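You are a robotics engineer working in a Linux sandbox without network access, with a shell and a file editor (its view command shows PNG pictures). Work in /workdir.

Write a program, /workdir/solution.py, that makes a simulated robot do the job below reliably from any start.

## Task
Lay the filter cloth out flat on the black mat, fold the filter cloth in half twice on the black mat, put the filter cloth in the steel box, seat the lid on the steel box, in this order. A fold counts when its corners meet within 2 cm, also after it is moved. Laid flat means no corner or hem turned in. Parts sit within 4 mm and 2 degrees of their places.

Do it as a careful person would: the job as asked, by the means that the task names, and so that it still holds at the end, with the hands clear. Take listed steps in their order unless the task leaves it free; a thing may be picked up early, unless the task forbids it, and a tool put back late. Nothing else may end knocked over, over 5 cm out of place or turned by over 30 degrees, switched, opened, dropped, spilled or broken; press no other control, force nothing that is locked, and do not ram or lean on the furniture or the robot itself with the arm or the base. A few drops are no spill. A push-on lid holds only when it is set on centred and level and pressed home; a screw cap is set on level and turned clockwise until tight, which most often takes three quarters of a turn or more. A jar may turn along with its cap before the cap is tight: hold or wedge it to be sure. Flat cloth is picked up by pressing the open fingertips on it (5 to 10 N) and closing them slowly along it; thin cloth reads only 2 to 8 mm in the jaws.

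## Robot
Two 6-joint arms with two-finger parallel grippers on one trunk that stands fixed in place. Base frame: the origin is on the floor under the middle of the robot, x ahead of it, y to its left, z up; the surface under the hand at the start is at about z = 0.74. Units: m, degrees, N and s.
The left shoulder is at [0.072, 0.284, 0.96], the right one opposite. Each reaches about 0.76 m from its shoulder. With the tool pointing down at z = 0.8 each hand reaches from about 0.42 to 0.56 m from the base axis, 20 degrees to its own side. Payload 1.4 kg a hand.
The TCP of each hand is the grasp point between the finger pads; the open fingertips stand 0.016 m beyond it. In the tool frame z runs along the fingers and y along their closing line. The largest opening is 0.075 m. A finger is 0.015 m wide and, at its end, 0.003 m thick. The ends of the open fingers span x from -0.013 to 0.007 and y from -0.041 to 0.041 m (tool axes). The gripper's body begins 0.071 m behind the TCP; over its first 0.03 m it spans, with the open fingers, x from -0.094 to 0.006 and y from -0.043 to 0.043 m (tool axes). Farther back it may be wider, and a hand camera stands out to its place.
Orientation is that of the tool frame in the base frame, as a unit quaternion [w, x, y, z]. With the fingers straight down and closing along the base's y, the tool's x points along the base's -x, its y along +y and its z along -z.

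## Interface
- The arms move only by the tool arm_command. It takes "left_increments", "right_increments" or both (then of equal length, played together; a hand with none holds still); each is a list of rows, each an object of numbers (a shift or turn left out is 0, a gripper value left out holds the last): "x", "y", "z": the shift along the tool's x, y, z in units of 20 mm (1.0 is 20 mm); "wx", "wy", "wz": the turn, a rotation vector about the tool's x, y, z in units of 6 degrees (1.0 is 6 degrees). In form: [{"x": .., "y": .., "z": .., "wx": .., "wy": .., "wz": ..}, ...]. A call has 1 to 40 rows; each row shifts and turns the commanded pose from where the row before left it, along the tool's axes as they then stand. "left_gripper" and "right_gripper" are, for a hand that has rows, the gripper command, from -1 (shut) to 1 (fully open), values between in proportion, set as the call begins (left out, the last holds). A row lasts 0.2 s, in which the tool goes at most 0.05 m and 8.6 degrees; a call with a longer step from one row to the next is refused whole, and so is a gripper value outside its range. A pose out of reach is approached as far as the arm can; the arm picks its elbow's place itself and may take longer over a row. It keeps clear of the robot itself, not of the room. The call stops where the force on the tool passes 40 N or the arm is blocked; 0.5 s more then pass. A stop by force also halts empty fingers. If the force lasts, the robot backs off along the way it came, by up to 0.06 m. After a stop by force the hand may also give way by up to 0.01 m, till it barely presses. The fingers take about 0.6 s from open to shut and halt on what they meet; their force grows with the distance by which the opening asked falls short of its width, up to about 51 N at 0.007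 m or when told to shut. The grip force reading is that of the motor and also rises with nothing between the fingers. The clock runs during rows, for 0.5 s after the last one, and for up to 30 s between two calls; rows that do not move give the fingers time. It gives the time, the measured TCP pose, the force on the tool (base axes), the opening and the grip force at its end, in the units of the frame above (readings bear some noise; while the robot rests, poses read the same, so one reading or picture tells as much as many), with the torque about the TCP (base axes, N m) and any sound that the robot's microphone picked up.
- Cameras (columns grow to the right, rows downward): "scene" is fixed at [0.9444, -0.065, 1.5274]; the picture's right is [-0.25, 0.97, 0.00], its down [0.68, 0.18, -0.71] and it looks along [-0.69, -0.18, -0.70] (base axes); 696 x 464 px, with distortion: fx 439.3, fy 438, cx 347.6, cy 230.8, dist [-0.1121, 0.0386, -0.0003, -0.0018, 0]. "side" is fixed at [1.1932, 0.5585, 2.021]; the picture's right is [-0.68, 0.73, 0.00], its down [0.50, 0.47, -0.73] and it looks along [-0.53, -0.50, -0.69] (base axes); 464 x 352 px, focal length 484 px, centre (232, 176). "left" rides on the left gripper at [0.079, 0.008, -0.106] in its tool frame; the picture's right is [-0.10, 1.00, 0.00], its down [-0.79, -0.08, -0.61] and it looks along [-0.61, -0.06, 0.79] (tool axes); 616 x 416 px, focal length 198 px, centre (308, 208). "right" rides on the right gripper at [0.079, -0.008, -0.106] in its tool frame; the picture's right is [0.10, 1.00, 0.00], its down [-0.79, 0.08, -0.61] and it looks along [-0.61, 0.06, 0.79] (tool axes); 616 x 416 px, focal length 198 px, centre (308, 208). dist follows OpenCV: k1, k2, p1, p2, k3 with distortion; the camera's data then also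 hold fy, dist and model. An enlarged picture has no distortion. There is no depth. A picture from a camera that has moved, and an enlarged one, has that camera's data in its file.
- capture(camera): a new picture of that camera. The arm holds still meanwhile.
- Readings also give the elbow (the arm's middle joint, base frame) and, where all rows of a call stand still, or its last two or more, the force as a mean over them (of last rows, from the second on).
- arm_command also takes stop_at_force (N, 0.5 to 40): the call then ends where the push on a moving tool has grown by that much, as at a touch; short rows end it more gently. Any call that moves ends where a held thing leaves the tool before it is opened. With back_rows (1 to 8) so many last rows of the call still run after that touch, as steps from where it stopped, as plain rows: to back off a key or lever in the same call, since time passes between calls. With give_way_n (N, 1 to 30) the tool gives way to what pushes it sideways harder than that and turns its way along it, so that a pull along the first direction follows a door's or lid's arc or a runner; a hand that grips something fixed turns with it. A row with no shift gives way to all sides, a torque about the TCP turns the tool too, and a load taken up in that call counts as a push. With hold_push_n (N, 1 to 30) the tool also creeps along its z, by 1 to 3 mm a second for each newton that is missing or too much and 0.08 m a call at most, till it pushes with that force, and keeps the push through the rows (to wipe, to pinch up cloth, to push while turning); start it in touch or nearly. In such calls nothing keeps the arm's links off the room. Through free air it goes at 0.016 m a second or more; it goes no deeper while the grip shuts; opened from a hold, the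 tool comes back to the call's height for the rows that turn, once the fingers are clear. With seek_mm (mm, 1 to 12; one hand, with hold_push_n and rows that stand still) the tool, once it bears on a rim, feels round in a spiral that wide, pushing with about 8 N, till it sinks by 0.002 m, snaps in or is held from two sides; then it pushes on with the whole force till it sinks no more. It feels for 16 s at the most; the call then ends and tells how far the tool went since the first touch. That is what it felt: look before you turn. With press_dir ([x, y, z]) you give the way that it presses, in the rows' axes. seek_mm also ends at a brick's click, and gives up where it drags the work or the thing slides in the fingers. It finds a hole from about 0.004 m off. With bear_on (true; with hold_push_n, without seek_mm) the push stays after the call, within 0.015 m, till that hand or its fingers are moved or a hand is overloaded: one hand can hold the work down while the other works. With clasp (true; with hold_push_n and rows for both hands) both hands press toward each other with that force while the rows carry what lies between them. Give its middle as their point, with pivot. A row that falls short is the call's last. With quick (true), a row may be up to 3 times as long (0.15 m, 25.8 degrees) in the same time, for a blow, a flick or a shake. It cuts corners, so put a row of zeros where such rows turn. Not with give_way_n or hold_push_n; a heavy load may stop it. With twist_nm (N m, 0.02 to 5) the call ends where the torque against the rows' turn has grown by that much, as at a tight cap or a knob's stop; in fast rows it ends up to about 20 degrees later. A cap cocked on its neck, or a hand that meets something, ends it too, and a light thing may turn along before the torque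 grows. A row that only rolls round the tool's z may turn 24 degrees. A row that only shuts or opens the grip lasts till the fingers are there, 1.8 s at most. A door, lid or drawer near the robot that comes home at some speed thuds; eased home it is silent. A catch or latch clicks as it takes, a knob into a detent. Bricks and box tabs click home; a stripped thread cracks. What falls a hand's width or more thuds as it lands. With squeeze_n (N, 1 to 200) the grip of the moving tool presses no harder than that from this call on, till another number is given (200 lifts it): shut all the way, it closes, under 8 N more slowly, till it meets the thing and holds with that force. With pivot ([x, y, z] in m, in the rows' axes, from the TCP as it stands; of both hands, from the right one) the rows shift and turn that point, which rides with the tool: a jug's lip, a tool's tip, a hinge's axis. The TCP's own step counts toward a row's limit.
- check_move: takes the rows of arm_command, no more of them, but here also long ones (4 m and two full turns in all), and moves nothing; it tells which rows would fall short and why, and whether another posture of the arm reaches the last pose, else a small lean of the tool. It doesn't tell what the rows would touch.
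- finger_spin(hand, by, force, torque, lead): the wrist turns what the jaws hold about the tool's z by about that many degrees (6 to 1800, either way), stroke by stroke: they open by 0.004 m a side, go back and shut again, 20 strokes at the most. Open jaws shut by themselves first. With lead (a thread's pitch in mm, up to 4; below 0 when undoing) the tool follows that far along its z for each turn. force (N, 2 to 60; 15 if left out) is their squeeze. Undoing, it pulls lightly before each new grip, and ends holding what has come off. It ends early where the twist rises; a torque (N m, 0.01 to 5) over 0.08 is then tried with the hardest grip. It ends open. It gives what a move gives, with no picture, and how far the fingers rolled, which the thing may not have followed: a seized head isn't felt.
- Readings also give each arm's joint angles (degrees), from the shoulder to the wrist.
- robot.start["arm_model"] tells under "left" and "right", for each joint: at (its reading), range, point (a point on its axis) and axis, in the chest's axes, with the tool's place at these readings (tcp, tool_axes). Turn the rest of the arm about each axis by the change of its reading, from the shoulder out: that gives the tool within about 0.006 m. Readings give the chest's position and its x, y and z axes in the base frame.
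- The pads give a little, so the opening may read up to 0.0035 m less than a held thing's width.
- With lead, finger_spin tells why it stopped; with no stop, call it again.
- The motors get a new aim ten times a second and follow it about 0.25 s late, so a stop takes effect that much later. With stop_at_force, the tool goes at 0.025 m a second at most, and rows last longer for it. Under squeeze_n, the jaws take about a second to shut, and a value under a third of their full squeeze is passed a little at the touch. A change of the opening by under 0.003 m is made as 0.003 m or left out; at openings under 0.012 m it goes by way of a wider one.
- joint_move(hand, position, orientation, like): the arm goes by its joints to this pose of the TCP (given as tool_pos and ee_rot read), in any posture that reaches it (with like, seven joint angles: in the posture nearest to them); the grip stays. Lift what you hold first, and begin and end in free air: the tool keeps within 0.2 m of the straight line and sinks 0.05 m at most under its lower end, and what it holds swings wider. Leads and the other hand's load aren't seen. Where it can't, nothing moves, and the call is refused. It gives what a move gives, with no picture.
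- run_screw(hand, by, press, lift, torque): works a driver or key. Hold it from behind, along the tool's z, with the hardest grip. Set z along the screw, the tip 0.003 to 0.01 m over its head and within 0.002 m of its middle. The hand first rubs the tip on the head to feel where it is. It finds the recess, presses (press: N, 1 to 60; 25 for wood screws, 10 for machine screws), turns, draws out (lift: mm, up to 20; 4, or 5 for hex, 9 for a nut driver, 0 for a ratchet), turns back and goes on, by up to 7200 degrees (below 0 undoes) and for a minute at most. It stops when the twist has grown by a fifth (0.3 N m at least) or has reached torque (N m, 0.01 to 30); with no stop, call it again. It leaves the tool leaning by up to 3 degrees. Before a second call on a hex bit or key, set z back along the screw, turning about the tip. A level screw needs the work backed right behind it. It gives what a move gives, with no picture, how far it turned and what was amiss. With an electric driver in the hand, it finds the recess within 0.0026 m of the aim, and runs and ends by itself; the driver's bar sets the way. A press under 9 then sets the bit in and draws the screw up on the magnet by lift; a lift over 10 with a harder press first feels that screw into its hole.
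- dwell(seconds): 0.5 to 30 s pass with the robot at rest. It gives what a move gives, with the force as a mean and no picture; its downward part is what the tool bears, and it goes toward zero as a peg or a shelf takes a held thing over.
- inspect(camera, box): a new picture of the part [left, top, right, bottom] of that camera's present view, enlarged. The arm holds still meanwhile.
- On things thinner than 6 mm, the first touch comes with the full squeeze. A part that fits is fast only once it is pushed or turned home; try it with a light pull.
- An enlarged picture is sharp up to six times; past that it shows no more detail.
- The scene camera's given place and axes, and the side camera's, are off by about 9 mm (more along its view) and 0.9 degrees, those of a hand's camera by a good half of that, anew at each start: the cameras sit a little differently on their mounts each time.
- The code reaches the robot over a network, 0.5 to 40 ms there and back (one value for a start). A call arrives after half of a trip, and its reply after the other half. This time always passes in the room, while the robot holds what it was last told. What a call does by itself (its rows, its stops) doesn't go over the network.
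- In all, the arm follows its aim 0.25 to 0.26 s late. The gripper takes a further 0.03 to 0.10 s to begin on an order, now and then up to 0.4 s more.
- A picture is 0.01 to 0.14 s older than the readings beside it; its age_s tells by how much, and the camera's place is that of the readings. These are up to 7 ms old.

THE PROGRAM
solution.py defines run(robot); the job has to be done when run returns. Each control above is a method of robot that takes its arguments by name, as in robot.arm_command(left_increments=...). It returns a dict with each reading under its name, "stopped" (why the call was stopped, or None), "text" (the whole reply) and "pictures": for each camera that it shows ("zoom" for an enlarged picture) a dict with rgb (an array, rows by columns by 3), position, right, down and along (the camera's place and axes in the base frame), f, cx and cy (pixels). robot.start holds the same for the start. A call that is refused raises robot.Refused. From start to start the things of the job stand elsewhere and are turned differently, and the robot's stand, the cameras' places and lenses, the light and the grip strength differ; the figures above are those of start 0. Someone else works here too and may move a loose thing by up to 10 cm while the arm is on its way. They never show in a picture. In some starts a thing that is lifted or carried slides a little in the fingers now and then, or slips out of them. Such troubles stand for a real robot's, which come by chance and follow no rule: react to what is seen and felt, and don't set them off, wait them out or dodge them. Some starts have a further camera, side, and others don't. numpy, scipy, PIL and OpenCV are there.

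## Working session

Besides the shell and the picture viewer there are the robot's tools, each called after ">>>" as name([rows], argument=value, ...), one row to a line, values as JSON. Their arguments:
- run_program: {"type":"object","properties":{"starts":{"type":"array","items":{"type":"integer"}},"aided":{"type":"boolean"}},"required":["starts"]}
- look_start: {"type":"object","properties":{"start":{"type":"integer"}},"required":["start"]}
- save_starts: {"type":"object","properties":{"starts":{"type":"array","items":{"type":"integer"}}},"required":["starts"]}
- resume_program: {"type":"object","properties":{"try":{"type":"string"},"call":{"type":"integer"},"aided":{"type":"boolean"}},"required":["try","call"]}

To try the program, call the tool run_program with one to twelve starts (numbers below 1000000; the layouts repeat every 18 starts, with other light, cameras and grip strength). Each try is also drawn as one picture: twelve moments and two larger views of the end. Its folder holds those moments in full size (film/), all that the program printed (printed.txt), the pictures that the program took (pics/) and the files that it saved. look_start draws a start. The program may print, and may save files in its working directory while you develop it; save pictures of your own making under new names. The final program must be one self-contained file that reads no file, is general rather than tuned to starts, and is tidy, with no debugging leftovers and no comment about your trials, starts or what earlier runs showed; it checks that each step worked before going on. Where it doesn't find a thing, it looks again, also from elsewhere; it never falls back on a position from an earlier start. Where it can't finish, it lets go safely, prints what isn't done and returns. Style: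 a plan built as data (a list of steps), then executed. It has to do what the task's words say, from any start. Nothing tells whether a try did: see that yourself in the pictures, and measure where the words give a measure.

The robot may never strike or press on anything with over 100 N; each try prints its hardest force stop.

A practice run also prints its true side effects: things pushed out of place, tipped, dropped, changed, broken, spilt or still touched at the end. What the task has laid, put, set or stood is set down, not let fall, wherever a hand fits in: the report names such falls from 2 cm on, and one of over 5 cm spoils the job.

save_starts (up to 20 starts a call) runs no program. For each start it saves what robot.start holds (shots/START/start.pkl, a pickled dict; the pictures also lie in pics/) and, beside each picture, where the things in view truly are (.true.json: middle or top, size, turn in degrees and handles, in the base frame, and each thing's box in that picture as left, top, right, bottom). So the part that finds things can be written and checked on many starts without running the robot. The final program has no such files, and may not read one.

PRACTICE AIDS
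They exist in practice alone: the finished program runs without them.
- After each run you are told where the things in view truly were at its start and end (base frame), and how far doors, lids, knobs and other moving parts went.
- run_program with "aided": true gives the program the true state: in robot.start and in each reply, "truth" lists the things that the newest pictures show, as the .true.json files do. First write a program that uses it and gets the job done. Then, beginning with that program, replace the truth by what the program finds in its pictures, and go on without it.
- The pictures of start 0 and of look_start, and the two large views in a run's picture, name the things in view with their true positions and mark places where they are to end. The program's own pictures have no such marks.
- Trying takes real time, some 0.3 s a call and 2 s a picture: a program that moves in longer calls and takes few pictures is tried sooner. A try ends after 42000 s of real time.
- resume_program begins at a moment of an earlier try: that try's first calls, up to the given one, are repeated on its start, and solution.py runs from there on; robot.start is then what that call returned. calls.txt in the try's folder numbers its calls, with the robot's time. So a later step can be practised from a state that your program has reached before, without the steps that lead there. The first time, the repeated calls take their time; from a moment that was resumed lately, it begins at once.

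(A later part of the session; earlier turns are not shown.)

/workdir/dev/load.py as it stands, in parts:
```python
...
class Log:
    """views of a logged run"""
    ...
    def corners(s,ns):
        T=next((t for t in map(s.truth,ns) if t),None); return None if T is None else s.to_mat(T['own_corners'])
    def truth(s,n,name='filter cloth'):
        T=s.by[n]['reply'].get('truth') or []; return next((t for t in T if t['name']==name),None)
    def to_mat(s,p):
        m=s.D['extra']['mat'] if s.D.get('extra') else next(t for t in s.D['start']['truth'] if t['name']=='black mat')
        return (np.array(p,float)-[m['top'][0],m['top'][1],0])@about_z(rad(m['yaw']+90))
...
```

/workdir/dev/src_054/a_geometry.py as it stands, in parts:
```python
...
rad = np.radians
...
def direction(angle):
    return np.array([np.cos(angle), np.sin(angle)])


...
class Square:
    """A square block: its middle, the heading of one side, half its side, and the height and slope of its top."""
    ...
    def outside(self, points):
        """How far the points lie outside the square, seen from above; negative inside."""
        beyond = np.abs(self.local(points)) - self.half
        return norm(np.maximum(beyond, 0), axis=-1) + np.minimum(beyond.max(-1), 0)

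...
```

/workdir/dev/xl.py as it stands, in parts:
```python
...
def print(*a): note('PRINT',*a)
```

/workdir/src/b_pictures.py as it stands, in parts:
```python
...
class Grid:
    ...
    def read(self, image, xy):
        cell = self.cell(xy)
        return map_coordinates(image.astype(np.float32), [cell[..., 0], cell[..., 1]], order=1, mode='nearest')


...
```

View /workdir/dev/t.png

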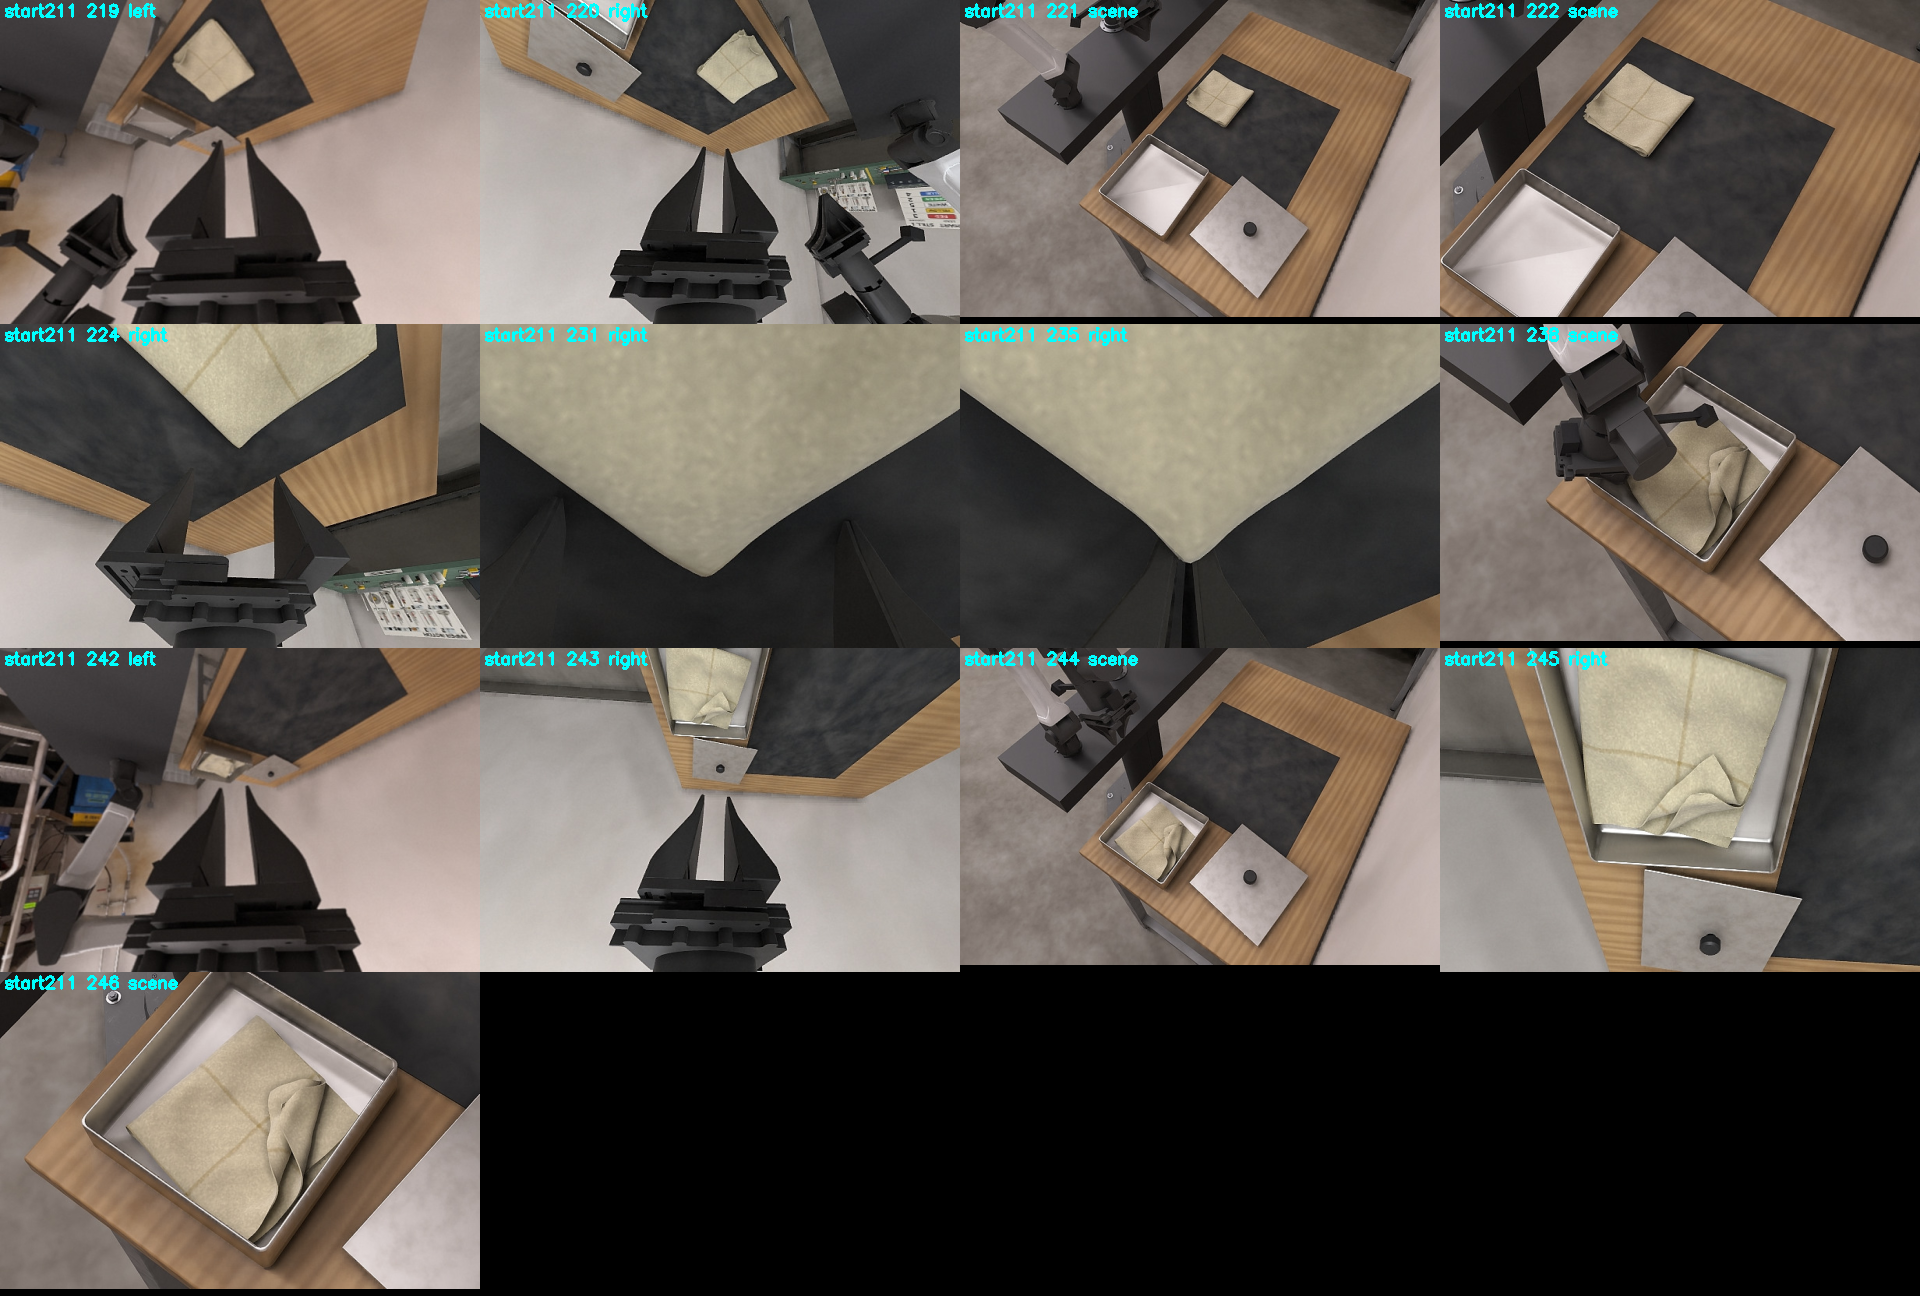

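```bash
cd /workdir; cat > dev/an148.py <<'E'
exec(open('/workdir/dev/load.py').read())
import os
ims=[]
for run in sorted(glob.glob('/workdir/runs/05[34]_*')):
    run=run.split('/')[-1]
    if not os.path.exists(f'/workdir/runs/{run}/log.pkl'): continue
    lines=open(f'/workdir/runs/{run}/notes.txt').read().split('\n')
    st=[(int(m[1]),np.array(eval(m[2]))/1e3,rad(float(m[3]))) for m in(re.match(r'\[(\d+) .*stop (\[.*?\]) facing (\S+)',l) for l in lines) if m]
    if not st: continue
    n=st[-1][0]; st=[s for s in st if s[0]==n]; L=Log(run)
    hem=[int(m[1]) for m in(re.search(r' limp .* hem (-?1)',x) for x in lines) if m][-1]
    T=next(t for k in range(n,0,-1) for t in [L.truth(k,'steel lid')] if t); c=L.to_mat(T['centre'])[:2]; lid=Square(c,rad(T['yaw'])-rad(L.D['extra']['mat']['yaw']+90),.105)
    best=[9,9]
    for (_,p,f),(_,p2,f2) in zip(st,st[1:]):
        for s in np.linspace(0,1,5):
            pp=p+s*(p2-p); ff=f+s*(f2-f)+rad(8); sq=Square(pp[:2]-.093*direction(ff),ff+np.pi/4,.08); best=[min(best[0],sq.outside(c)-.016),min(best[1],lid.outside(sq.corners()).min())]
    print(run,int(run.split('start')[1])%18,hem,'lid',(c*1e3).round(),round(np.degrees(lid.yaw)),'knob gap, lid gap',(np.array(best)*1e3).round(),'start',(st[0][1]*1e3),'xmax',max(s[1][0] for s in st))
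E
python3 dev/an148.py; ls runs/054_start211/film; sed -n 234,240p runs/054_start211/calls.txt
```

```text
053_start199 1 1 lid [ 229. -318.] 4 knob gap, lid gap [131.   5.] start [ 34. -47.  35.] xmax 0.067
053_start200 2 1 lid [ 153. -333.] -16 knob gap, lid gap [ 89. -14.] start [-51. -41.  35.] xmax 0.015
053_start201 3 1 lid [ 175. -282.] -28 knob gap, lid gap [85. -5.] start [-50. -36.  35.] xmax 0.017
053_start202 4 -1 lid [ 176. -273.] 3 knob gap, lid gap [ 54. -54.] start [-26. 139.  35.] xmax 0.118
053_start203 5 -1 lid [ 167. -328.] -9 knob gap, lid gap [ 83. -30.] start [-30.  93.  35.] xmax 0.102
053_start205 7 -1 lid [ 193. -320.] -13 knob gap, lid gap [ 92. -24.] start [36. 84. 35.] xmax 0.138
053_start206 8 -1 lid [ 198. -281.] -42 knob gap, lid gap [ 79. -17.] start [-17.  82.  35.] xmax 0.109
053_start207 9 -1 lid [ 200. -241.] 22 knob gap, lid gap [ 66. -42.] start [-56.  84.  35.] xmax 0.091
053_start208 10 -1 lid [ 209. -285.] 14 knob gap, lid gap [ 86. -30.] start [16. 83. 35.] xmax 0.128
053_start209 11 1 lid [ 150. -334.] 0 knob gap, lid gap [ 80. -34.] start [ 34. -87.  35.] xmax 0.053
053_start210 12 -1 lid [ 187. -335.] -13 knob gap, lid gap [103. -11.] start [-19.  96.  35.] xmax 0.109
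054_start211 13 -1 lid [ 163. -282.] -8 knob gap, lid gap [ 32. -70.] start [-34.  97.  35.] xmax 0.125
054_start212 14 1 lid [ 178. -325.] -4 knob gap, lid gap [ 72. -39.] start [ 32. -40.  35.] xmax 0.089
054_start213 15 1 lid [ 164. -320.] -5 knob gap, lid gap [ 63. -43.] start [-12. -37.  35.] xmax 0.061
054_start215 17 -1 lid [ 162. -284.] 14 knob gap, lid gap [ 32. -68.] start [-37.  92.  35.] xmax 0.123
054_start217 1 1 lid [ 229. -318.] 4 knob gap, lid gap [108. -15.] start [ 36. -41.  35.] xmax 0.09
054_start218 2 1 lid [ 153. -333.] -16 knob gap, lid gap [ 69. -33.] start [-56. -33.  35.] xmax 0.038
054_start219 3 1 lid [ 175. -282.] -28 knob gap, lid gap [ 61. -31.] start [-51. -37.  35.] xmax 0.041
054_start220 4 1 lid [ 176. -273.] 3 knob gap, lid gap [ 57. -47.] start [-48. -33.  35.] xmax 0.044
054_start221 5 1 lid [ 167. -328.] -9 knob gap, lid gap [ 80. -25.] start [-38. -75.  35.] xmax 0.03
00_0s.png
01_42s.png
02_90s.png
03_132s.png
04_189s.png
05_263s.png
06_340s.png
07_388s.png
08_434s.png
09_443s.png
10_492s.png
11_511s.png
234 290.7 s arm_command
235 290.7 s inspect
236 299.9 s arm_command
237 302.4 s arm_command
238 302.4 s inspect
239 303.6 s arm_command
240 305.5 s arm_command
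```

```bash
cd /workdir; ls; ls src; wc src/*; ls runs | tail -5
```

```text
dev
pics
runs
shots
solution.py
src
start0
a_geometry.py
b_pictures.py
c_survey.py
d_motion.py
e_setup.py
f_cloth_vision.py
f_steel_vision.py
g_cloth_hands.py
h_cloth_steps.py
i_box.py
j_lid.py
y_job.py
z_run.py
   150    717   5452 src/a_geometry.py
   181   1119   9111 src/b_pictures.py
   167   1008   8526 src/c_survey.py
   379   2409  20431 src/d_motion.py
    53    220   2103 src/e_setup.py
   188   1264  10408 src/f_cloth_vision.py
   173   1184   9354 src/f_steel_vision.py
   346   2111  17194 src/g_cloth_hands.py
   461   3085  23451 src/h_cloth_steps.py
    52    403   2978 src/i_box.py
   228   1235  10445 src/j_lid.py
   104    508   4615 src/y_job.py
    11     35    307 src/z_run.py
  2493  15298 124375 total
054_start218
054_start219
054_start220
054_start221
054_start222
```

```bash
cd /workdir; cat src/d_motion*; cat src/g_cloth_hands*
```

```text
# ---------------------------------------------------------------- motion

JOINT_SIGNS = {'left': np.array([-1, 1, 1, 1, 1, 1]), 'right': np.array([1, 1, 1, 1, -1, -1])}
JOINT_STIFFNESS = np.array([80., 80, 80, 10, 10, 10])
JOINT_EASE = np.array([1, 1, 1, 0.5, 0.3, 0.3])
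OPEN = 0.075
ROW_TIME = 0.2
GRIPPER_BALLS = np.array([[-0.044, 0, -0.12, 0.04], [-0.066, 0, -0.085, 0.045], [-0.022, 0, -0.085, 0.045],
                          [0.04, 0, -0.105, 0.014], [0.085, 0, -0.112, 0.021], [-0.02, 0, -0.045, 0.032],
                          [-0.008, 0, -0.015, 0.02], [-0.003, 0, 0.005, 0.012]])
PLATE = np.array([[-0.09, -0.432, 0.795], [0.161, 0.432, 0.858]])
PLATE_MARGINS = np.array([0.017, 0.015, 0.017, 0.017, 0.034, 0.035, 0.015, 0.016, 0.038, 0.038, 0.048])
ARM_GAP = 0.02
ELBOW_SPARE = rad(37)


def grip_axes(facing, tilt=0.0, tilt_heading=None):
    """Tool axes with the camera looking along facing, and the fingers tilted toward tilt_heading."""
    toward = facing if tilt_heading is None else tilt_heading
    return turn(-tilt * np.r_[left_of(direction(toward)), 0]) @ about_z(facing) @ FINGERS_DOWN


def gap_between(balls, others):
    return (norm(balls[:, None, :3] - others[:, :3], axis=2) - balls[:, 3:] - others[:, 3]).min()


def tip_jacobian(q):
    def tip(angles):
        tcp, axes = chain(angles)[3:]
        return tcp + axes @ TCP_TO_TIP
    return np.array([(tip(q + 1e-4 * e) - tip(q)) / 1e-4 for e in np.eye(6)]).T


class Hand:
    """One arm, addressed by the true pose of the point between its fingertips."""

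    def __init__(self, name, survey, start, obstacles):
        self.name, self.survey, self.obstacles = name, survey, obstacles
        self.read(start)
        self.aim = self.q.copy()
        self.goal = self.q.copy()
        self.load, self.support, self.burden = np.zeros(6), np.zeros(6), 0.0
        self.opening, self.astray = OPEN, False

    def read(self, reply):
        angles = np.array(reply[self.name + '_joint angles'])[[0, 1, 3, 4, 5, 6]]
        self.q = rad(angles - [0, 0, 0, 0, 90, 0]) * JOINT_SIGNS[self.name]
        self.width = reply[self.name + '_grip_width']
        self.force = self.survey.stand()[1] @ reply[self.name + '_wrist_force']

    @property
    def foot(self):
        return self.survey.foot_pose(self.name)[0]

    def pose(self, q=None):
        tcp, axes = self.survey.tool_pose(self.name, self.q if q is None else q)
        return tcp + axes @ TCP_TO_TIP, axes

    @property
    def tip(self):
        return self.pose()[0]

    def joints(self, tip, axes):
        return self.survey.joints_for(self.name, tip - axes @ TCP_TO_TIP, axes)

    def crowding(self, q):
        """How far each part of the hand intrudes on the room kept round the robot, the table and the things on it."""
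        balls = self.balls(q)[-11:]
        shift, swing = self.survey.stand()
        centres = (balls[:, :3] - shift) @ swing
        gaps = [norm(centres - np.clip(centres, *PLATE), axis=1) - balls[:, 3] - PLATE_MARGINS,
                norm(balls[3:, :2] - self.foot[:2], axis=1) - balls[3:, 3] - 0.07,
                balls[:-3, 2] - balls[:-3, 3] - MAT_Z - 0.015]
        gaps += [thing.gaps(balls[:-2]) - 0.013 for thing in self.obstacles.values()]
        return np.maximum(-np.concatenate(gaps), 0)

    def can_take(self, q, intrusion=0.0):
        return joint_room(q) > rad(2) and self.crowding(q).max() <= intrusion

    def reach(self, tip, axes, guess=None, hinge=None):
        """Joint angles that put the fingertips there, the axes turned as little as need be, and that about the hinge."""
        def misfit(q):
            place, actual = self.pose(q)
            error = turn_vector(actual @ axes.T)
            error = error if hinge is None else error - 0.7 * (error @ hinge) * hinge
            return np.r_[(place - tip) / 0.0005, error / rad(10), self.crowding(q) / 0.001]

        low, high = JOINT_LOW + rad(2), JOINT_HIGH - rad(2)
        low[2] = np.interp(tip[2] - MAT_Z, [0.035, 0.08], [low[2], ELBOW_SPARE + rad(2)])  # a stretched arm shakes
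        q = self.joints(tip, axes)
        guess = q if guess is None else guess
        if self.can_take(q) and q[2] > low[2] and abs(q[5] - guess[5]) < np.pi:
            return q
        return least_squares(misfit, np.clip(guess, low + 0.01, high - 0.01), bounds=(low, high), ftol=1e-3,
                             max_nfev=60).x

    def shifted(self, q, tip):
        """Joint angles near these that bring the fingertips to this place nearby."""
        for _ in range(3):
            slopes = self.survey.foot_pose(self.name)[1] @ tip_jacobian(q) * JOINT_EASE
            step = slopes.T @ np.linalg.solve(slopes @ slopes.T + 1e-4 * np.eye(3), tip - self.pose(q)[0])
            q = np.clip(q + JOINT_EASE * step, JOINT_LOW - rad(2), JOINT_HIGH + rad(2))
        return q

    def outward(self, xy):
        return heading(np.asarray(xy)[:2] - self.foot[:2])

    def balls(self, q=None):
        """Balls (x, y, z, radius) that cover the arm; the last eight are the hand."""
        q = (self.q if q is None else q) + self.survey.x[self.survey.part[self.name]][:6]
        elbow, joint, wrist, tcp, axes = chain(q)
        motor = wrist + 0.055 * np.cross(about_z(q[0])[:, 1], unit(joint - wrist))
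        centres = np.vstack([np.linspace(0 * elbow, elbow, 6), np.linspace(elbow, joint, 6), wrist, motor,
                             tcp + GRIPPER_BALLS[:, :3] @ axes.T])
        foot, lean = self.survey.foot_pose(self.name)
        return np.c_[foot + centres @ lean.T, np.r_[np.full(14, 0.042), GRIPPER_BALLS[:, 3]]]

    def fingers(self, q, opening):
        """Balls that cover the fingers at this opening."""
        tip, axes = self.pose(q)
        return np.array([np.r_[tip + axes @ [x, side * (opening / 2 + y), z], radius] for side in (1, -1)
                         for x, y, z, radius in ((0, 0, -0.006, 0.008), (-0.004, 0.002, -0.024, 0.012),
                                                 (-0.01, 0.004, -0.045, 0.018))])

    def bearing(self, force, q=None):
        """The joint offsets with which the fingertips exert this force."""
        return tip_jacobian(self.q if q is None else q).T @ (self.survey.stand()[1].T @ force) / JOINT_STIFFNESS

    def aims_along(self, path, load):
        """Joint aims that make the sticking joints follow the path, bear the hand's burden and end with this load."""
        usual = stiction(self.q)
        lead = np.clip(self.aim - self.q - self.load - self.support, -1.8 * usual, 1.8 * usual)
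        ways = first_ways = np.sign(lead)
        surplus = np.maximum(np.abs(lead) - usual, -rad(0.15)) * (np.abs(lead) > 0.6 * usual) * (not self.load.any())
        driven, last, aims = np.zeros(6, bool), self.q, []
        for k, q in enumerate(path):
            moves, presses = np.abs(q - last) > rad(0.1), np.abs(load) > 0.5 * usual
            ways = np.where(presses, np.sign(load), np.where(moves, np.sign(q - last), ways))
            driven, last = driven | moves | presses, np.where(moves, q, last)
            kept = (ways == first_ways) * (np.abs(q - self.q) < rad(15)) * ~presses
            lead = lead + driven * np.clip(ways * (stiction(q) + kept * surplus) - lead, -rad(1.6), rad(1.6))
            share = min((k + 1) / max(len(path) - 1, 1), 1)
            self.support = self.bearing(self.burden * UP, q) if self.burden else np.zeros(6)
            aims.append(q + lead + self.support + self.load + share * (load - self.load))
        return aims


def row_between(before, after):
    """The row that leads from one set of joint angles to another."""
    (tcp, axes), (next_tcp, next_axes) = chain(before)[3:], chain(after)[3:]
    numbers = np.r_[axes.T @ (next_tcp - tcp) / 0.02, turn_vector(axes.T @ next_axes) / rad(6)]
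    return dict(zip(('x', 'y', 'z', 'wx', 'wy', 'wz'), numbers.tolist()))


def row_length(before, after):
    """That row's share of the longest step allowed."""
    numbers = list(row_between(before, after).values())
    return max(norm(numbers[:3]) * 0.02 / 0.049, norm(numbers[3:]) * 6 / 8.4)


def short_steps(before, after):
    """The way between two sets of joint angles for each hand, cut into steps that a row can make."""
    parts = int(np.ceil(max(row_length(a, b) for a, b in zip(before, after))))
    if parts <= 1:
        return [after]
    stops = np.linspace(before, after, parts + 1)
    return [step for a, b in zip(stops, stops[1:]) for step in short_steps(a, b)]


def paced(path):
    """The path (steps by hands by joints), slowed where it is fast and eased in and out."""
    lengths = np.array([max(max(row_length(a, b) for a, b in zip(before, after)), np.abs(after - before).max() / rad(13))
                        for before, after in zip(path, path[1:])])
    gone = np.cumsum(lengths) - lengths / 2
    allowed = np.minimum(np.sqrt(0.04 + np.minimum(0.5 * gone, 0.22 * (lengths.sum() - gone))), 0.86)
    times = np.r_[0, np.cumsum(np.maximum(lengths / allowed, 1))]
    return interp1d(times, path, axis=0)(np.linspace(0, times[-1], int(np.ceil(times[-1] - 0.01)) + 1))


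class Rig:
    """Both arms and all cameras."""

    def __init__(self, robot, survey):
        self.robot, self.survey, self.obstacles, self.time = robot, survey, {}, 0.0
        self.left, self.right = self.hands = [Hand(name, survey, robot.start, self.obstacles) for name in HANDS]

    def other(self, hand):
        return self.right if hand is self.left else self.left

    def hidden(self, view):
        """Where the robot may stand between the camera and the table."""
        mask = np.uint8(~view.clear_of_gripper())
        shift, swing = self.survey.stand()
        plate = np.array([[x, y, z] for x in np.linspace(*PLATE[:, 0], 3) for y in np.linspace(*PLATE[:, 1], 9)
                          for z in PLATE[:, 2]]) @ swing.T + shift
        plate = plate[(plate - view.place) @ view.axes[:, 2] > 0.05]
        if len(plate):
            cv2.fillConvexPoly(mask, cv2.convexHull(np.int32(view.project(plate))), 1)
        for hand in self.hands:
            for ball in hand.balls()[:0 if hand.name == view.camera else None]:
                depth = (ball[:3] - view.place) @ view.axes[:, 2]
                if depth > 0.1:
                    radius = (ball[3] + 0.022) * view.focal[0] * norm(ball[:3] - view.place) / depth ** 2
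                    cv2.circle(mask, tuple(int(n) for n in view.project(ball[:3])), int(radius), 1, -1)
        return mask > 0

    def read(self, reply):
        for hand in self.hands:
            hand.read(reply)
        self.time = reply['time_s']
        return reply

    def anchor(self, hand):
        """Make the pose where the hand is its commanded pose, which is unknown after a row fell short."""
        q = hand.q.copy()
        tcp, axes = chain(q)[3:]
        angles = np.degrees(q * JOINT_SIGNS[hand.name]) + [0, 0, 0, 0, 90, 0]
        with suppress(self.robot.Refused):
            self.read(self.robot.joint_move(hand=hand.name, position=(self.survey.foot[hand.name] + tcp).tolist(),
                                            orientation=np.roll(Rotation.from_matrix(axes).as_quat(), 1).tolist(),
                                            like=np.insert(angles, 2, 0).tolist()))
            hand.aim, hand.astray = q, False
        note('anchor', hand.name, not hand.astray)

    def command(self, steps, **arguments):
        """One call that leads the hands' aims through these steps; its reply, and the number of rows that ran."""
        for hand, aims in steps.items():
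            arguments[hand.name + '_increments'] = [row_between(a, b) for a, b in zip([hand.aim] + aims, aims)]
        reply = self.read(self.robot.arm_command(**arguments))
        short = dict(re.findall(r'(\w+) hand out of reach.*?row (\d+)', reply['text'])) if len(steps) == 2 else {}
        count = min([len(aims)] + [int(row) for row in short.values()])
        for hand, aims in steps.items():
            hand.aim, hand.astray = aims[count - 1], hand.astray or hand.name in short
            if reply['stopped']:
                hand.aim, hand.goal, hand.astray = hand.q.copy(), hand.q.copy(), False
                hand.load, hand.support = np.zeros(6), np.zeros(6)
            adrift = hand.opening > 0 and np.abs(hand.aim - hand.q - hand.load).max() > rad(4)
            if (hand.astray or adrift) and hand.tip[2] > MAT_Z + 0.025:
                self.anchor(hand)
        return reply, count

    def set_jaws(self, openings):
        for hand, opening in openings.items():
            hand.opening = opening
        return {hand.name + '_gripper': float(2 * opening / OPEN - 1) for hand, opening in openings.items()}

    def play(self, paths, openings=None, loads=None, **options):
        """Run joint paths of equal length; False if the robot stopped short of their end."""
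        hands, aims = list(paths), []
        path = paced(np.stack([[hand.q] + list(paths[hand]) for hand in hands], 1))
        for k, hand in enumerate(hands):
            load = (loads or {}).get(hand, np.zeros(6))
            aims.append(hand.aims_along(list(path[1:, k]) + [path[-1, k]], load))
            hand.goal, hand.load = path[-1, k], load
        steps = [np.array([hand.aim for hand in hands])]
        for step in np.stack(aims, 1):
            steps += short_steps(steps[-1], step)
        steps, jaws, setbacks = steps[1:], self.set_jaws(openings or {}), 0
        while steps:
            chunk = (short_steps(np.array([hand.aim for hand in hands]), steps[0]) + steps[1:])
            reply, count = self.command({hand: [step[k] for step in chunk[:40]] for k, hand in enumerate(hands)},
                                        **jaws, **options)
            setbacks += count < len(chunk[:40])
            stuck_at_rest = re.search(rf'row {count} .*blocked;', reply['stopped'] or '')
            if reply['stopped'] and not stuck_at_rest or 'meet the other arm' in reply['text'] or setbacks > 3:
                return False
            steps, jaws = chunk[count:], {}
        return True

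    def skirt(self, before, after, depth=3):
        """The step from one set of joint angles to the next, with more stops where it would cut close by something."""
        middle = {hand: (before[hand] + q) / 2 for hand, q in after.items()}
        cutting = [hand for hand, q in middle.items() if hand.crowding(q).max() > 0.007]
        if not cutting or not depth:
            return [after]
        for hand in cutting:
            place = (hand.pose(before[hand])[0] + hand.pose(after[hand])[0]) / 2
            middle[hand] = hand.reach(place, hand.pose(middle[hand])[1], middle[hand])
        if any(hand.crowding(middle[hand]).max() > 0.007 for hand in cutting):
            return [after]
        return self.skirt(before, middle, depth - 1) + self.skirt(middle, after, depth - 1)

    def trace(self, routes, speed, rows=1, arcs=False):
        """Joint paths that lead the fingertips in step through lists of joint angles, straight or round the shoulder."""
        steps = [{hand: hand.q for hand in routes}]
< truncated lines 288-437 >
...elf.across + swing)
        self.facing = hand.outward(xy) + wrap(heading(self.inward) + side * np.pi / 2 - hand.outward(xy))
        self.aim_at(xy)

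    def aim_at(self, xy):
        """Take this as the place to be grasped, and tilt the fingers until the arm has room to spare there."""
        hand, self.xy = self.hand, xy
        for self.tilt in np.arange(self.least_tilt, rad(49), rad(2)):
            self.place()
            self.axes = grip_axes(self.facing, self.tilt)
            self.q = hand.joints(at(self.middle), self.leaning(0))
            lifted = hand.joints(at(self.pinch, 0.015), self.leaning(1))
            self.possible = hand.can_take(self.q) and joint_room(lifted) > rad(2)
            if self.possible and min(self.q[2], lifted[2]) > ELBOW_SPARE:
                break
        fingers = hand.fingers(self.q, self.opening)
        self.possible = self.possible and all(thing.gaps(fingers).min() > 0.004 for thing in hand.obstacles.values())
        self.balls = hand.balls(self.q)
        self.cost = (self.tilt / rad(30)) ** 2 + (self.swing / rad(25)) ** 2

    def place(self):
        """Set where the open fingers come down, and where they meet."""
        heel = min(self.tilt / rad(12), 1) * 0.008 * direction(self.facing)
        self.middle = (self.xy + heel + self.inward * (self.opening / 2 - self.margin)
                       + self.opening / 2 * (self.bisector - self.inward * (self.inward @ self.bisector)))
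        self.pinch = self.middle + self.opening / 2 * self.inward

    @property
    def home(self):
        """Where the shut jaws put the corner back as it lay."""
        return self.xy + SCOOP_DEPTH * self.opening * self.bisector

    def leaning(self, shut):
        """Axes that keep the outer finger on the mat and the inner one on the cloth when the jaws are so far shut."""
        return tipped(self.inward, -self.step / max((1 - shut) * self.opening, self.narrowest)) @ self.axes

    def pose(self, height, xy=None, shut=0.0):
        drop = self.step * min((1 - shut) * self.opening / self.narrowest, 1)
        tip = at(self.middle if xy is None else xy, height + 0.005 * np.sin(self.tilt) + drop / 2)
        return self.hand.reach(tip, self.leaning(shut), self.q, self.axes[:, 1])

    def sighted(self, view, within):
        """Where a view from close by shows the place to be taken; None if it is not there."""
        outline = cloth_outline([view])
        if not len(outline.points):
            return None
        corners = [corner.handle for corner in outline.corners if corner.inward @ self.bisector > 0.3]
        places = sorted(corners, key=lambda xy: norm(xy - self.xy)) + [outline.points[outline.nearest(self.xy)]]
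        return next((xy for xy in places if norm(xy - self.xy) < within), None)

    def aimed(self, view, within):
        """Aim anew by a view from close by, which shows a tip that stands up farther off than it is."""
        xy, away = self.sighted(view, within), left_of(self.bisector)
        away = away if away @ direction(self.facing) > 0 else -away
        if xy is not None:
            self.aim_at(xy - max((xy - self.xy) @ away - self.parallax, 0) * away)
        return xy is not None

    def miss(self):
        return self.hand.tip[:2] - self.middle

    def amiss(self, rig):
        return not -0.007 < self.miss() @ self.inward < 0.004 or norm(self.miss()) > 0.008

    def sweeping(self, shares):
        """Joint aims with which the sticking joints slide the fingers to their meeting place, as the jaws shut so far."""
        hand, start = self.hand, self.hand.tip[:2]
        path = np.array([self.pose(-0.003, start + shut * (self.pinch - start), shut) for shut in shares])
        moves, usual = path[-1] - path[0], stiction(hand.q)
        ways = np.where(np.abs(moves) > rad(0.5), np.sign(moves), np.sign(hand.aim - hand.q))
        pull = hand.bearing(np.r_[self.inward, 0])
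        pull = pull * self.lead / norm(hand.pose(hand.q + pull)[0] - hand.tip)
        hand.goal, hand.load = path[-1], hand.load + pull
        return list(path + hand.load + ways * usual * np.where(ways * hand.load < 0, self.slide, 1))

    def lifting(self, stops):
        """Joint angles for stops that are so far inward of the pinch, so high, and point so far toward the cloth."""
        route = [self.hand.q]
        for inward, height, lean in stops:
            route.append(self.hand.reach(at(self.pinch + inward * self.bisector, height),
                                         tipped(self.bisector, -rad(lean)) @ self.axes, route[-1], self.axes[:, 0]))
        return route[1:]

    def hem(self, toward):
        """The heading of the corner's hem that runs more nearly that way."""
        angle = wrap(heading(toward) - heading(self.bisector))
        return heading(toward) - angle + np.copysign(np.pi / 4, angle)

    def carrying(self, hem, yaw, over, bend):
        """Axes that keep a line of this heading level, the cloth yawed, turned over about it and bent at the tips."""
        body = left_of(direction(hem)) * np.sign(left_of(direction(hem)) @ self.bisector)
        return about_z(yaw) @ tipped(body, over) @ tipped(self.inward, bend - np.pi / 2) @ self.axes


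class TipScoop(Scoop):
    """A scoop of a square corner whose tip is turned in."""

    def sighted(self, view, within):
        outline = cloth_outline([view])
        corner = outline.square_corner(outline.nearest(self.xy)) if len(outline.points) > 200 else None
        if corner and corner.doubt < 20 and norm(corner.handle - self.xy) < within:
            return corner.handle
        return super().sighted(view, within)


class EdgeScoop(Scoop):
    """A scoop of a place on the cloth's edge, the bisector standing square to it."""

    def sighted(self, view, within):
        outline = cloth_outline([view])
        xy = outline.crossing(self.xy, self.bisector) if len(outline.points) else None
        return xy if xy is not None and norm(xy - self.xy) < within else None


class Pinch(Scoop):
    """A grasp in which both fingers press on the cloth, either side of the bisector, and gather it up."""

    press, aims, across, inset, parallax = 7.0, 1, np.pi / 2, 0.05, np.inf

    def place(self):
        self.middle = self.pinch = self.xy + self.inset * self.bisector
        self.step = 0.0


class LinePinch(Pinch, EdgeScoop):
    """A pinch at the end of a printed line."""

    aims, inset = 4, 0.018

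    def amiss(self, rig):
        """Whether the fingertips, where they have come down, are off the edge or off the line between them."""
        across, tip = left_of(self.bisector), self.hand.tip
        line = printed_line([rig.glance(self.hand)], tip[:2], self.bisector, (0.0, 0.02), tip[2] - MAT_Z, 0.009)
        note('   line', self.hand.name[0], None if line is None else np.array([(line - self.xy) @ across, (tip[:2] - line) @ across]))
        if line is not None:
            self.xy = self.xy + ((line - self.xy) @ across) * across
            self.place()
        return not -0.007 < self.miss() @ self.bisector < 0.004 or abs(self.miss() @ across) > 0.0015


class Straddle(Pinch):
    """A grasp in which the fingers stand on the mat, either side of a corner, and gather all its layers."""

    press, aims, inset = 4.0, 2, 0.02

    def place(self):
        super().place()
        self.opening = OPEN

    def amiss(self, rig):
        return norm(self.miss()) > 0.005


class Stroke(Scoop):
    """A press on the top layer, from which the fingertips draw it along the bisector."""

    press, aims = 2.0, 1

    def place(self):
        self.middle = self.pinch = self.xy
        self.opening, self.step, self.lead = 0.018, 0.0, 0.0

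    def draw(self, rig, length):
        """Aim farther and farther along, until the fingertips have slid so far; then lift them."""
        hand, start, ahead = self.hand, self.hand.tip[:2], length
        while (left := length - (hand.tip[:2] - start) @ self.bisector) > 0.0015 and ahead < length + 0.03:
            self.pinch, ahead = start + ahead * self.bisector, ahead + max(0.6 * left, 0.002)
            rig.command({hand: list(np.linspace(hand.aim, self.sweeping([0, 1])[-1], 4)[1:])})
            note('   drawn', np.array([(hand.tip[:2] - start) @ self.bisector, (hand.tip[:2] - start) @ left_of(self.bisector), hand.tip[2] - MAT_Z]))
        rig.line({hand: [self.pose(0.04, hand.tip[:2])]}, speed=0.08)


def scoop_options(hand, corner, layers=1, tilts=(0,), swings=(0, 15, -15, 30, -30), kind=Scoop):
    """The scoops of this corner that the hand can make, the easiest first."""
    options = [kind(hand, corner.xy, corner.inward, layers, rad(swing), side, rad(tilt))
               for swing in swings for side in (1, -1) for tilt in tilts]
    return sorted((scoop for scoop in options if scoop.possible), key=lambda scoop: scoop.cost)


def touch_down(rig, scoops):
    """Set the open fingertips on their places, again where they miss."""
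    rig.line({s.hand: [s.pose(0.024)] for s in scoops}, rows=3)
    astray, leads = scoops, dict.fromkeys(scoops, 0.0)
    for left in reversed(range(scoops[0].aims)):
        rig.line({s.hand: [s.pose(0.009, s.middle + leads[s])] for s in astray}, rows=2)
        rig.line({s.hand: [s.pose(-0.003, s.middle + leads[s])] for s in astray}, speed=0.02,
                 loads={s.hand: s.hand.bearing(-s.press * UP) for s in astray})
        note(' miss', *[np.array([s.miss() @ s.bisector, s.miss() @ left_of(s.bisector)]) for s in astray])
        astray = [s for s in astray if s.amiss(rig)]
        if not left or not astray:
            break
        leads = {s: leads[s] - 0.7 * s.miss() for s in astray}
        rig.line({s.hand: [s.pose(0.02, s.middle + leads[s])] for s in astray}, rows=2)


def sweep(rig, scoops):
    """Shut the jaws slowly while each hand follows the place where its fingers are to meet."""
    closed = JAW_SPEED * ROW_TIME * np.arange(max(s.opening for s in scoops) / JAW_SPEED / ROW_TIME + 2)
    aims = {s.hand: s.sweeping(np.minimum(closed / s.opening, 1)) for s in scoops}
    rig.command({hand: list(np.linspace(hand.aim, path[0], 3)[1:]) for hand, path in aims.items()})
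    stage_scoop('ready', scoops)
    rig.command({hand: path[1:] for hand, path in aims.items()}, **rig.set_jaws(dict.fromkeys(aims, 0.0)), squeeze_n=30)
    if max(hand.width for hand in aims) > 0.006:
        rig.rest(0.5)
    note('  swept', *[f'w{s.hand.width * 1e4:.0f} lag {(s.pinch - s.hand.tip[:2]) @ s.inward * 1e3:.0f} z{(s.hand.tip[2] - MAT_Z) * 1e3:.1f}' for s in scoops])
    stage_scoop('shut', scoops)
    for scoop in scoops:
        scoop.pinch = scoop.hand.tip[:2]
    rig.line({s.hand: [s.pose(0.016, s.pinch, 1)] for s in scoops}, speed=0.1)


def take(rig, scoops, within=0.025):
    """Look closely, set the open fingers down and sweep the cloth up; whether all hands hold it."""
    idle = {hand: park_pose(hand) for hand in rig.hands if all(s.hand is not hand for s in scoops) and hand.opening}
    for tried, steeper in enumerate((1.0, 1.4, 0.5)):
        if not rig.travel({s.hand: s.pose(HOVER) for s in scoops} | idle, openings={s.hand: s.opening for s in scoops}):
            return False
        idle = {}
        for scoop in scoops:
            scoop.step *= steeper
            if not scoop.aimed(rig.look(scoop.hand.name), within + 0.01 * tried):
                note('aim failed')
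                return False
        touch_down(rig, scoops)
        note(*[f'press {s.hand.name[0]} {(s.xy * 1e3).round()} in {np.degrees(heading(s.inward)):.0f} face {np.degrees(s.facing):.0f} tilt {np.degrees(s.tilt):.0f} z{(s.hand.tip[2] - MAT_Z) * 1e3:.0f} off {s.miss() @ s.bisector * 1e3:.0f},{s.miss() @ left_of(s.bisector) * 1e3:.0f} F{s.hand.force[2]:.0f} step {s.step * 1e3:.1f} |' for s in scoops])
        stage_scoop('down', scoops)
        sweep(rig, scoops)
        stage_scoop('held', scoops)
        scoops = [s for s in scoops if s.hand.width < s.thinnest]
        if not scoops:
            return True
        rig.line({s.hand: [s.pose(0.008, s.home, 1)] for s in scoops}, speed=0.05)
        let_go(rig, [scoop.hand for scoop in scoops])
    return False


def left_behind(rig, scoop, beyond):
    """Whether a layer sticks out so far beyond the outer finger, now that the hand has lifted the corner."""
    view, (tip, axes) = rig.glance(scoop.hand), scoop.hand.pose()
    outer = -axes[:, 1] * np.sign(scoop.axes[:2, 1] @ scoop.inward)
    edge = largest_patch(cloth_pixels(view))[0][:, ::-1]
    stage_left(scoop, ((view.rays(edge) - unit(tip - view.place)) @ outer).max(initial=0))
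    return ((view.rays(edge) - unit(tip - view.place)) @ outer > beyond).sum() > 5


def lay_back(rig, scoops):
    """Put scooped corners back where they lay."""
    rig.line({s.hand: [s.pose(0.035, s.pinch, 1), s.pose(0.01, s.home, 1)] for s in scoops}, speed=0.1)
    let_go(rig, [scoop.hand for scoop in scoops])


def let_go(rig, hands, opening=0.018):
    """Open the fingers a little and draw them back off the cloth."""
    rig.grip(dict.fromkeys(hands, opening), rows=2)
    routes = {}
    for hand in hands:
        tip, axes = hand.pose()
        routes[hand] = [hand.reach(tip - back * axes[:, 2] + up * UP, axes, hand.q)
                        for back, up in ((0.024, 0.006), (0.04, 0.03))]
    rig.line(routes, speed=0.12)


def pinch_anywhere(rig, outline):
    """Pinch the cloth up where it is deepest and a hand gets at it; that hand, or None."""
    depth = cv2.distanceTransform(np.uint8(outline.mask), cv2.DIST_L2, 3)[::12, ::12]
    cells = np.argwhere(depth > 8)
    for xy in TABLE_GRID.place(12 * cells[np.argsort(-depth[tuple(cells.T)])])[:80]:
        hand = min(rig.hands, key=lambda hand: norm(xy - hand.foot[:2]))
        low, high = (upright(hand, at(xy, height), hand.outward(xy)) for height in (0.002, 0.12))
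        clear = all(thing.gaps(hand.fingers(low, 0.04)).min() > 0.006 for thing in rig.obstacles.values())
        if clear and not rig.obstacles['lid'].outside(xy) < 0 and norm(hand.pose(low)[0] - at(xy)) < 0.006:
            rig.travel({hand: high, rig.other(hand): park_pose(rig.other(hand))}, openings={hand: 0.04})
            rig.line({hand: [upright(hand, at(xy, 0.03))]}, speed=0.12)
            rig.line({hand: [low]}, speed=0.03, loads={hand: hand.bearing(-PRESS_FORCE * UP, low)})
            rig.grip({hand: 0.0}, rows=9, squeeze_n=30)
            rig.line({hand: [high]}, speed=0.12)
            return hand if hand.width > HOLDING else None
    return None


def put_down(rig):
    """Lower whatever the hands still hold to just over the mat, and let it go."""
    for hand in rig.hands:
        if hand.opening == 0 and hand.width > HOLDING and hand.tip[2] > MAT_Z + 0.04:
            side = side_of(hand)
            place = np.clip(hand.tip[:2] * [1, side], [-0.12, 0.08], [0.05, 0.14]) * [1, side]
            rig.line({hand: [upright(hand, at(place, 0.015))]}, speed=0.15)
        if hand.opening == 0:
            let_go(rig, [hand], 0.03)
```

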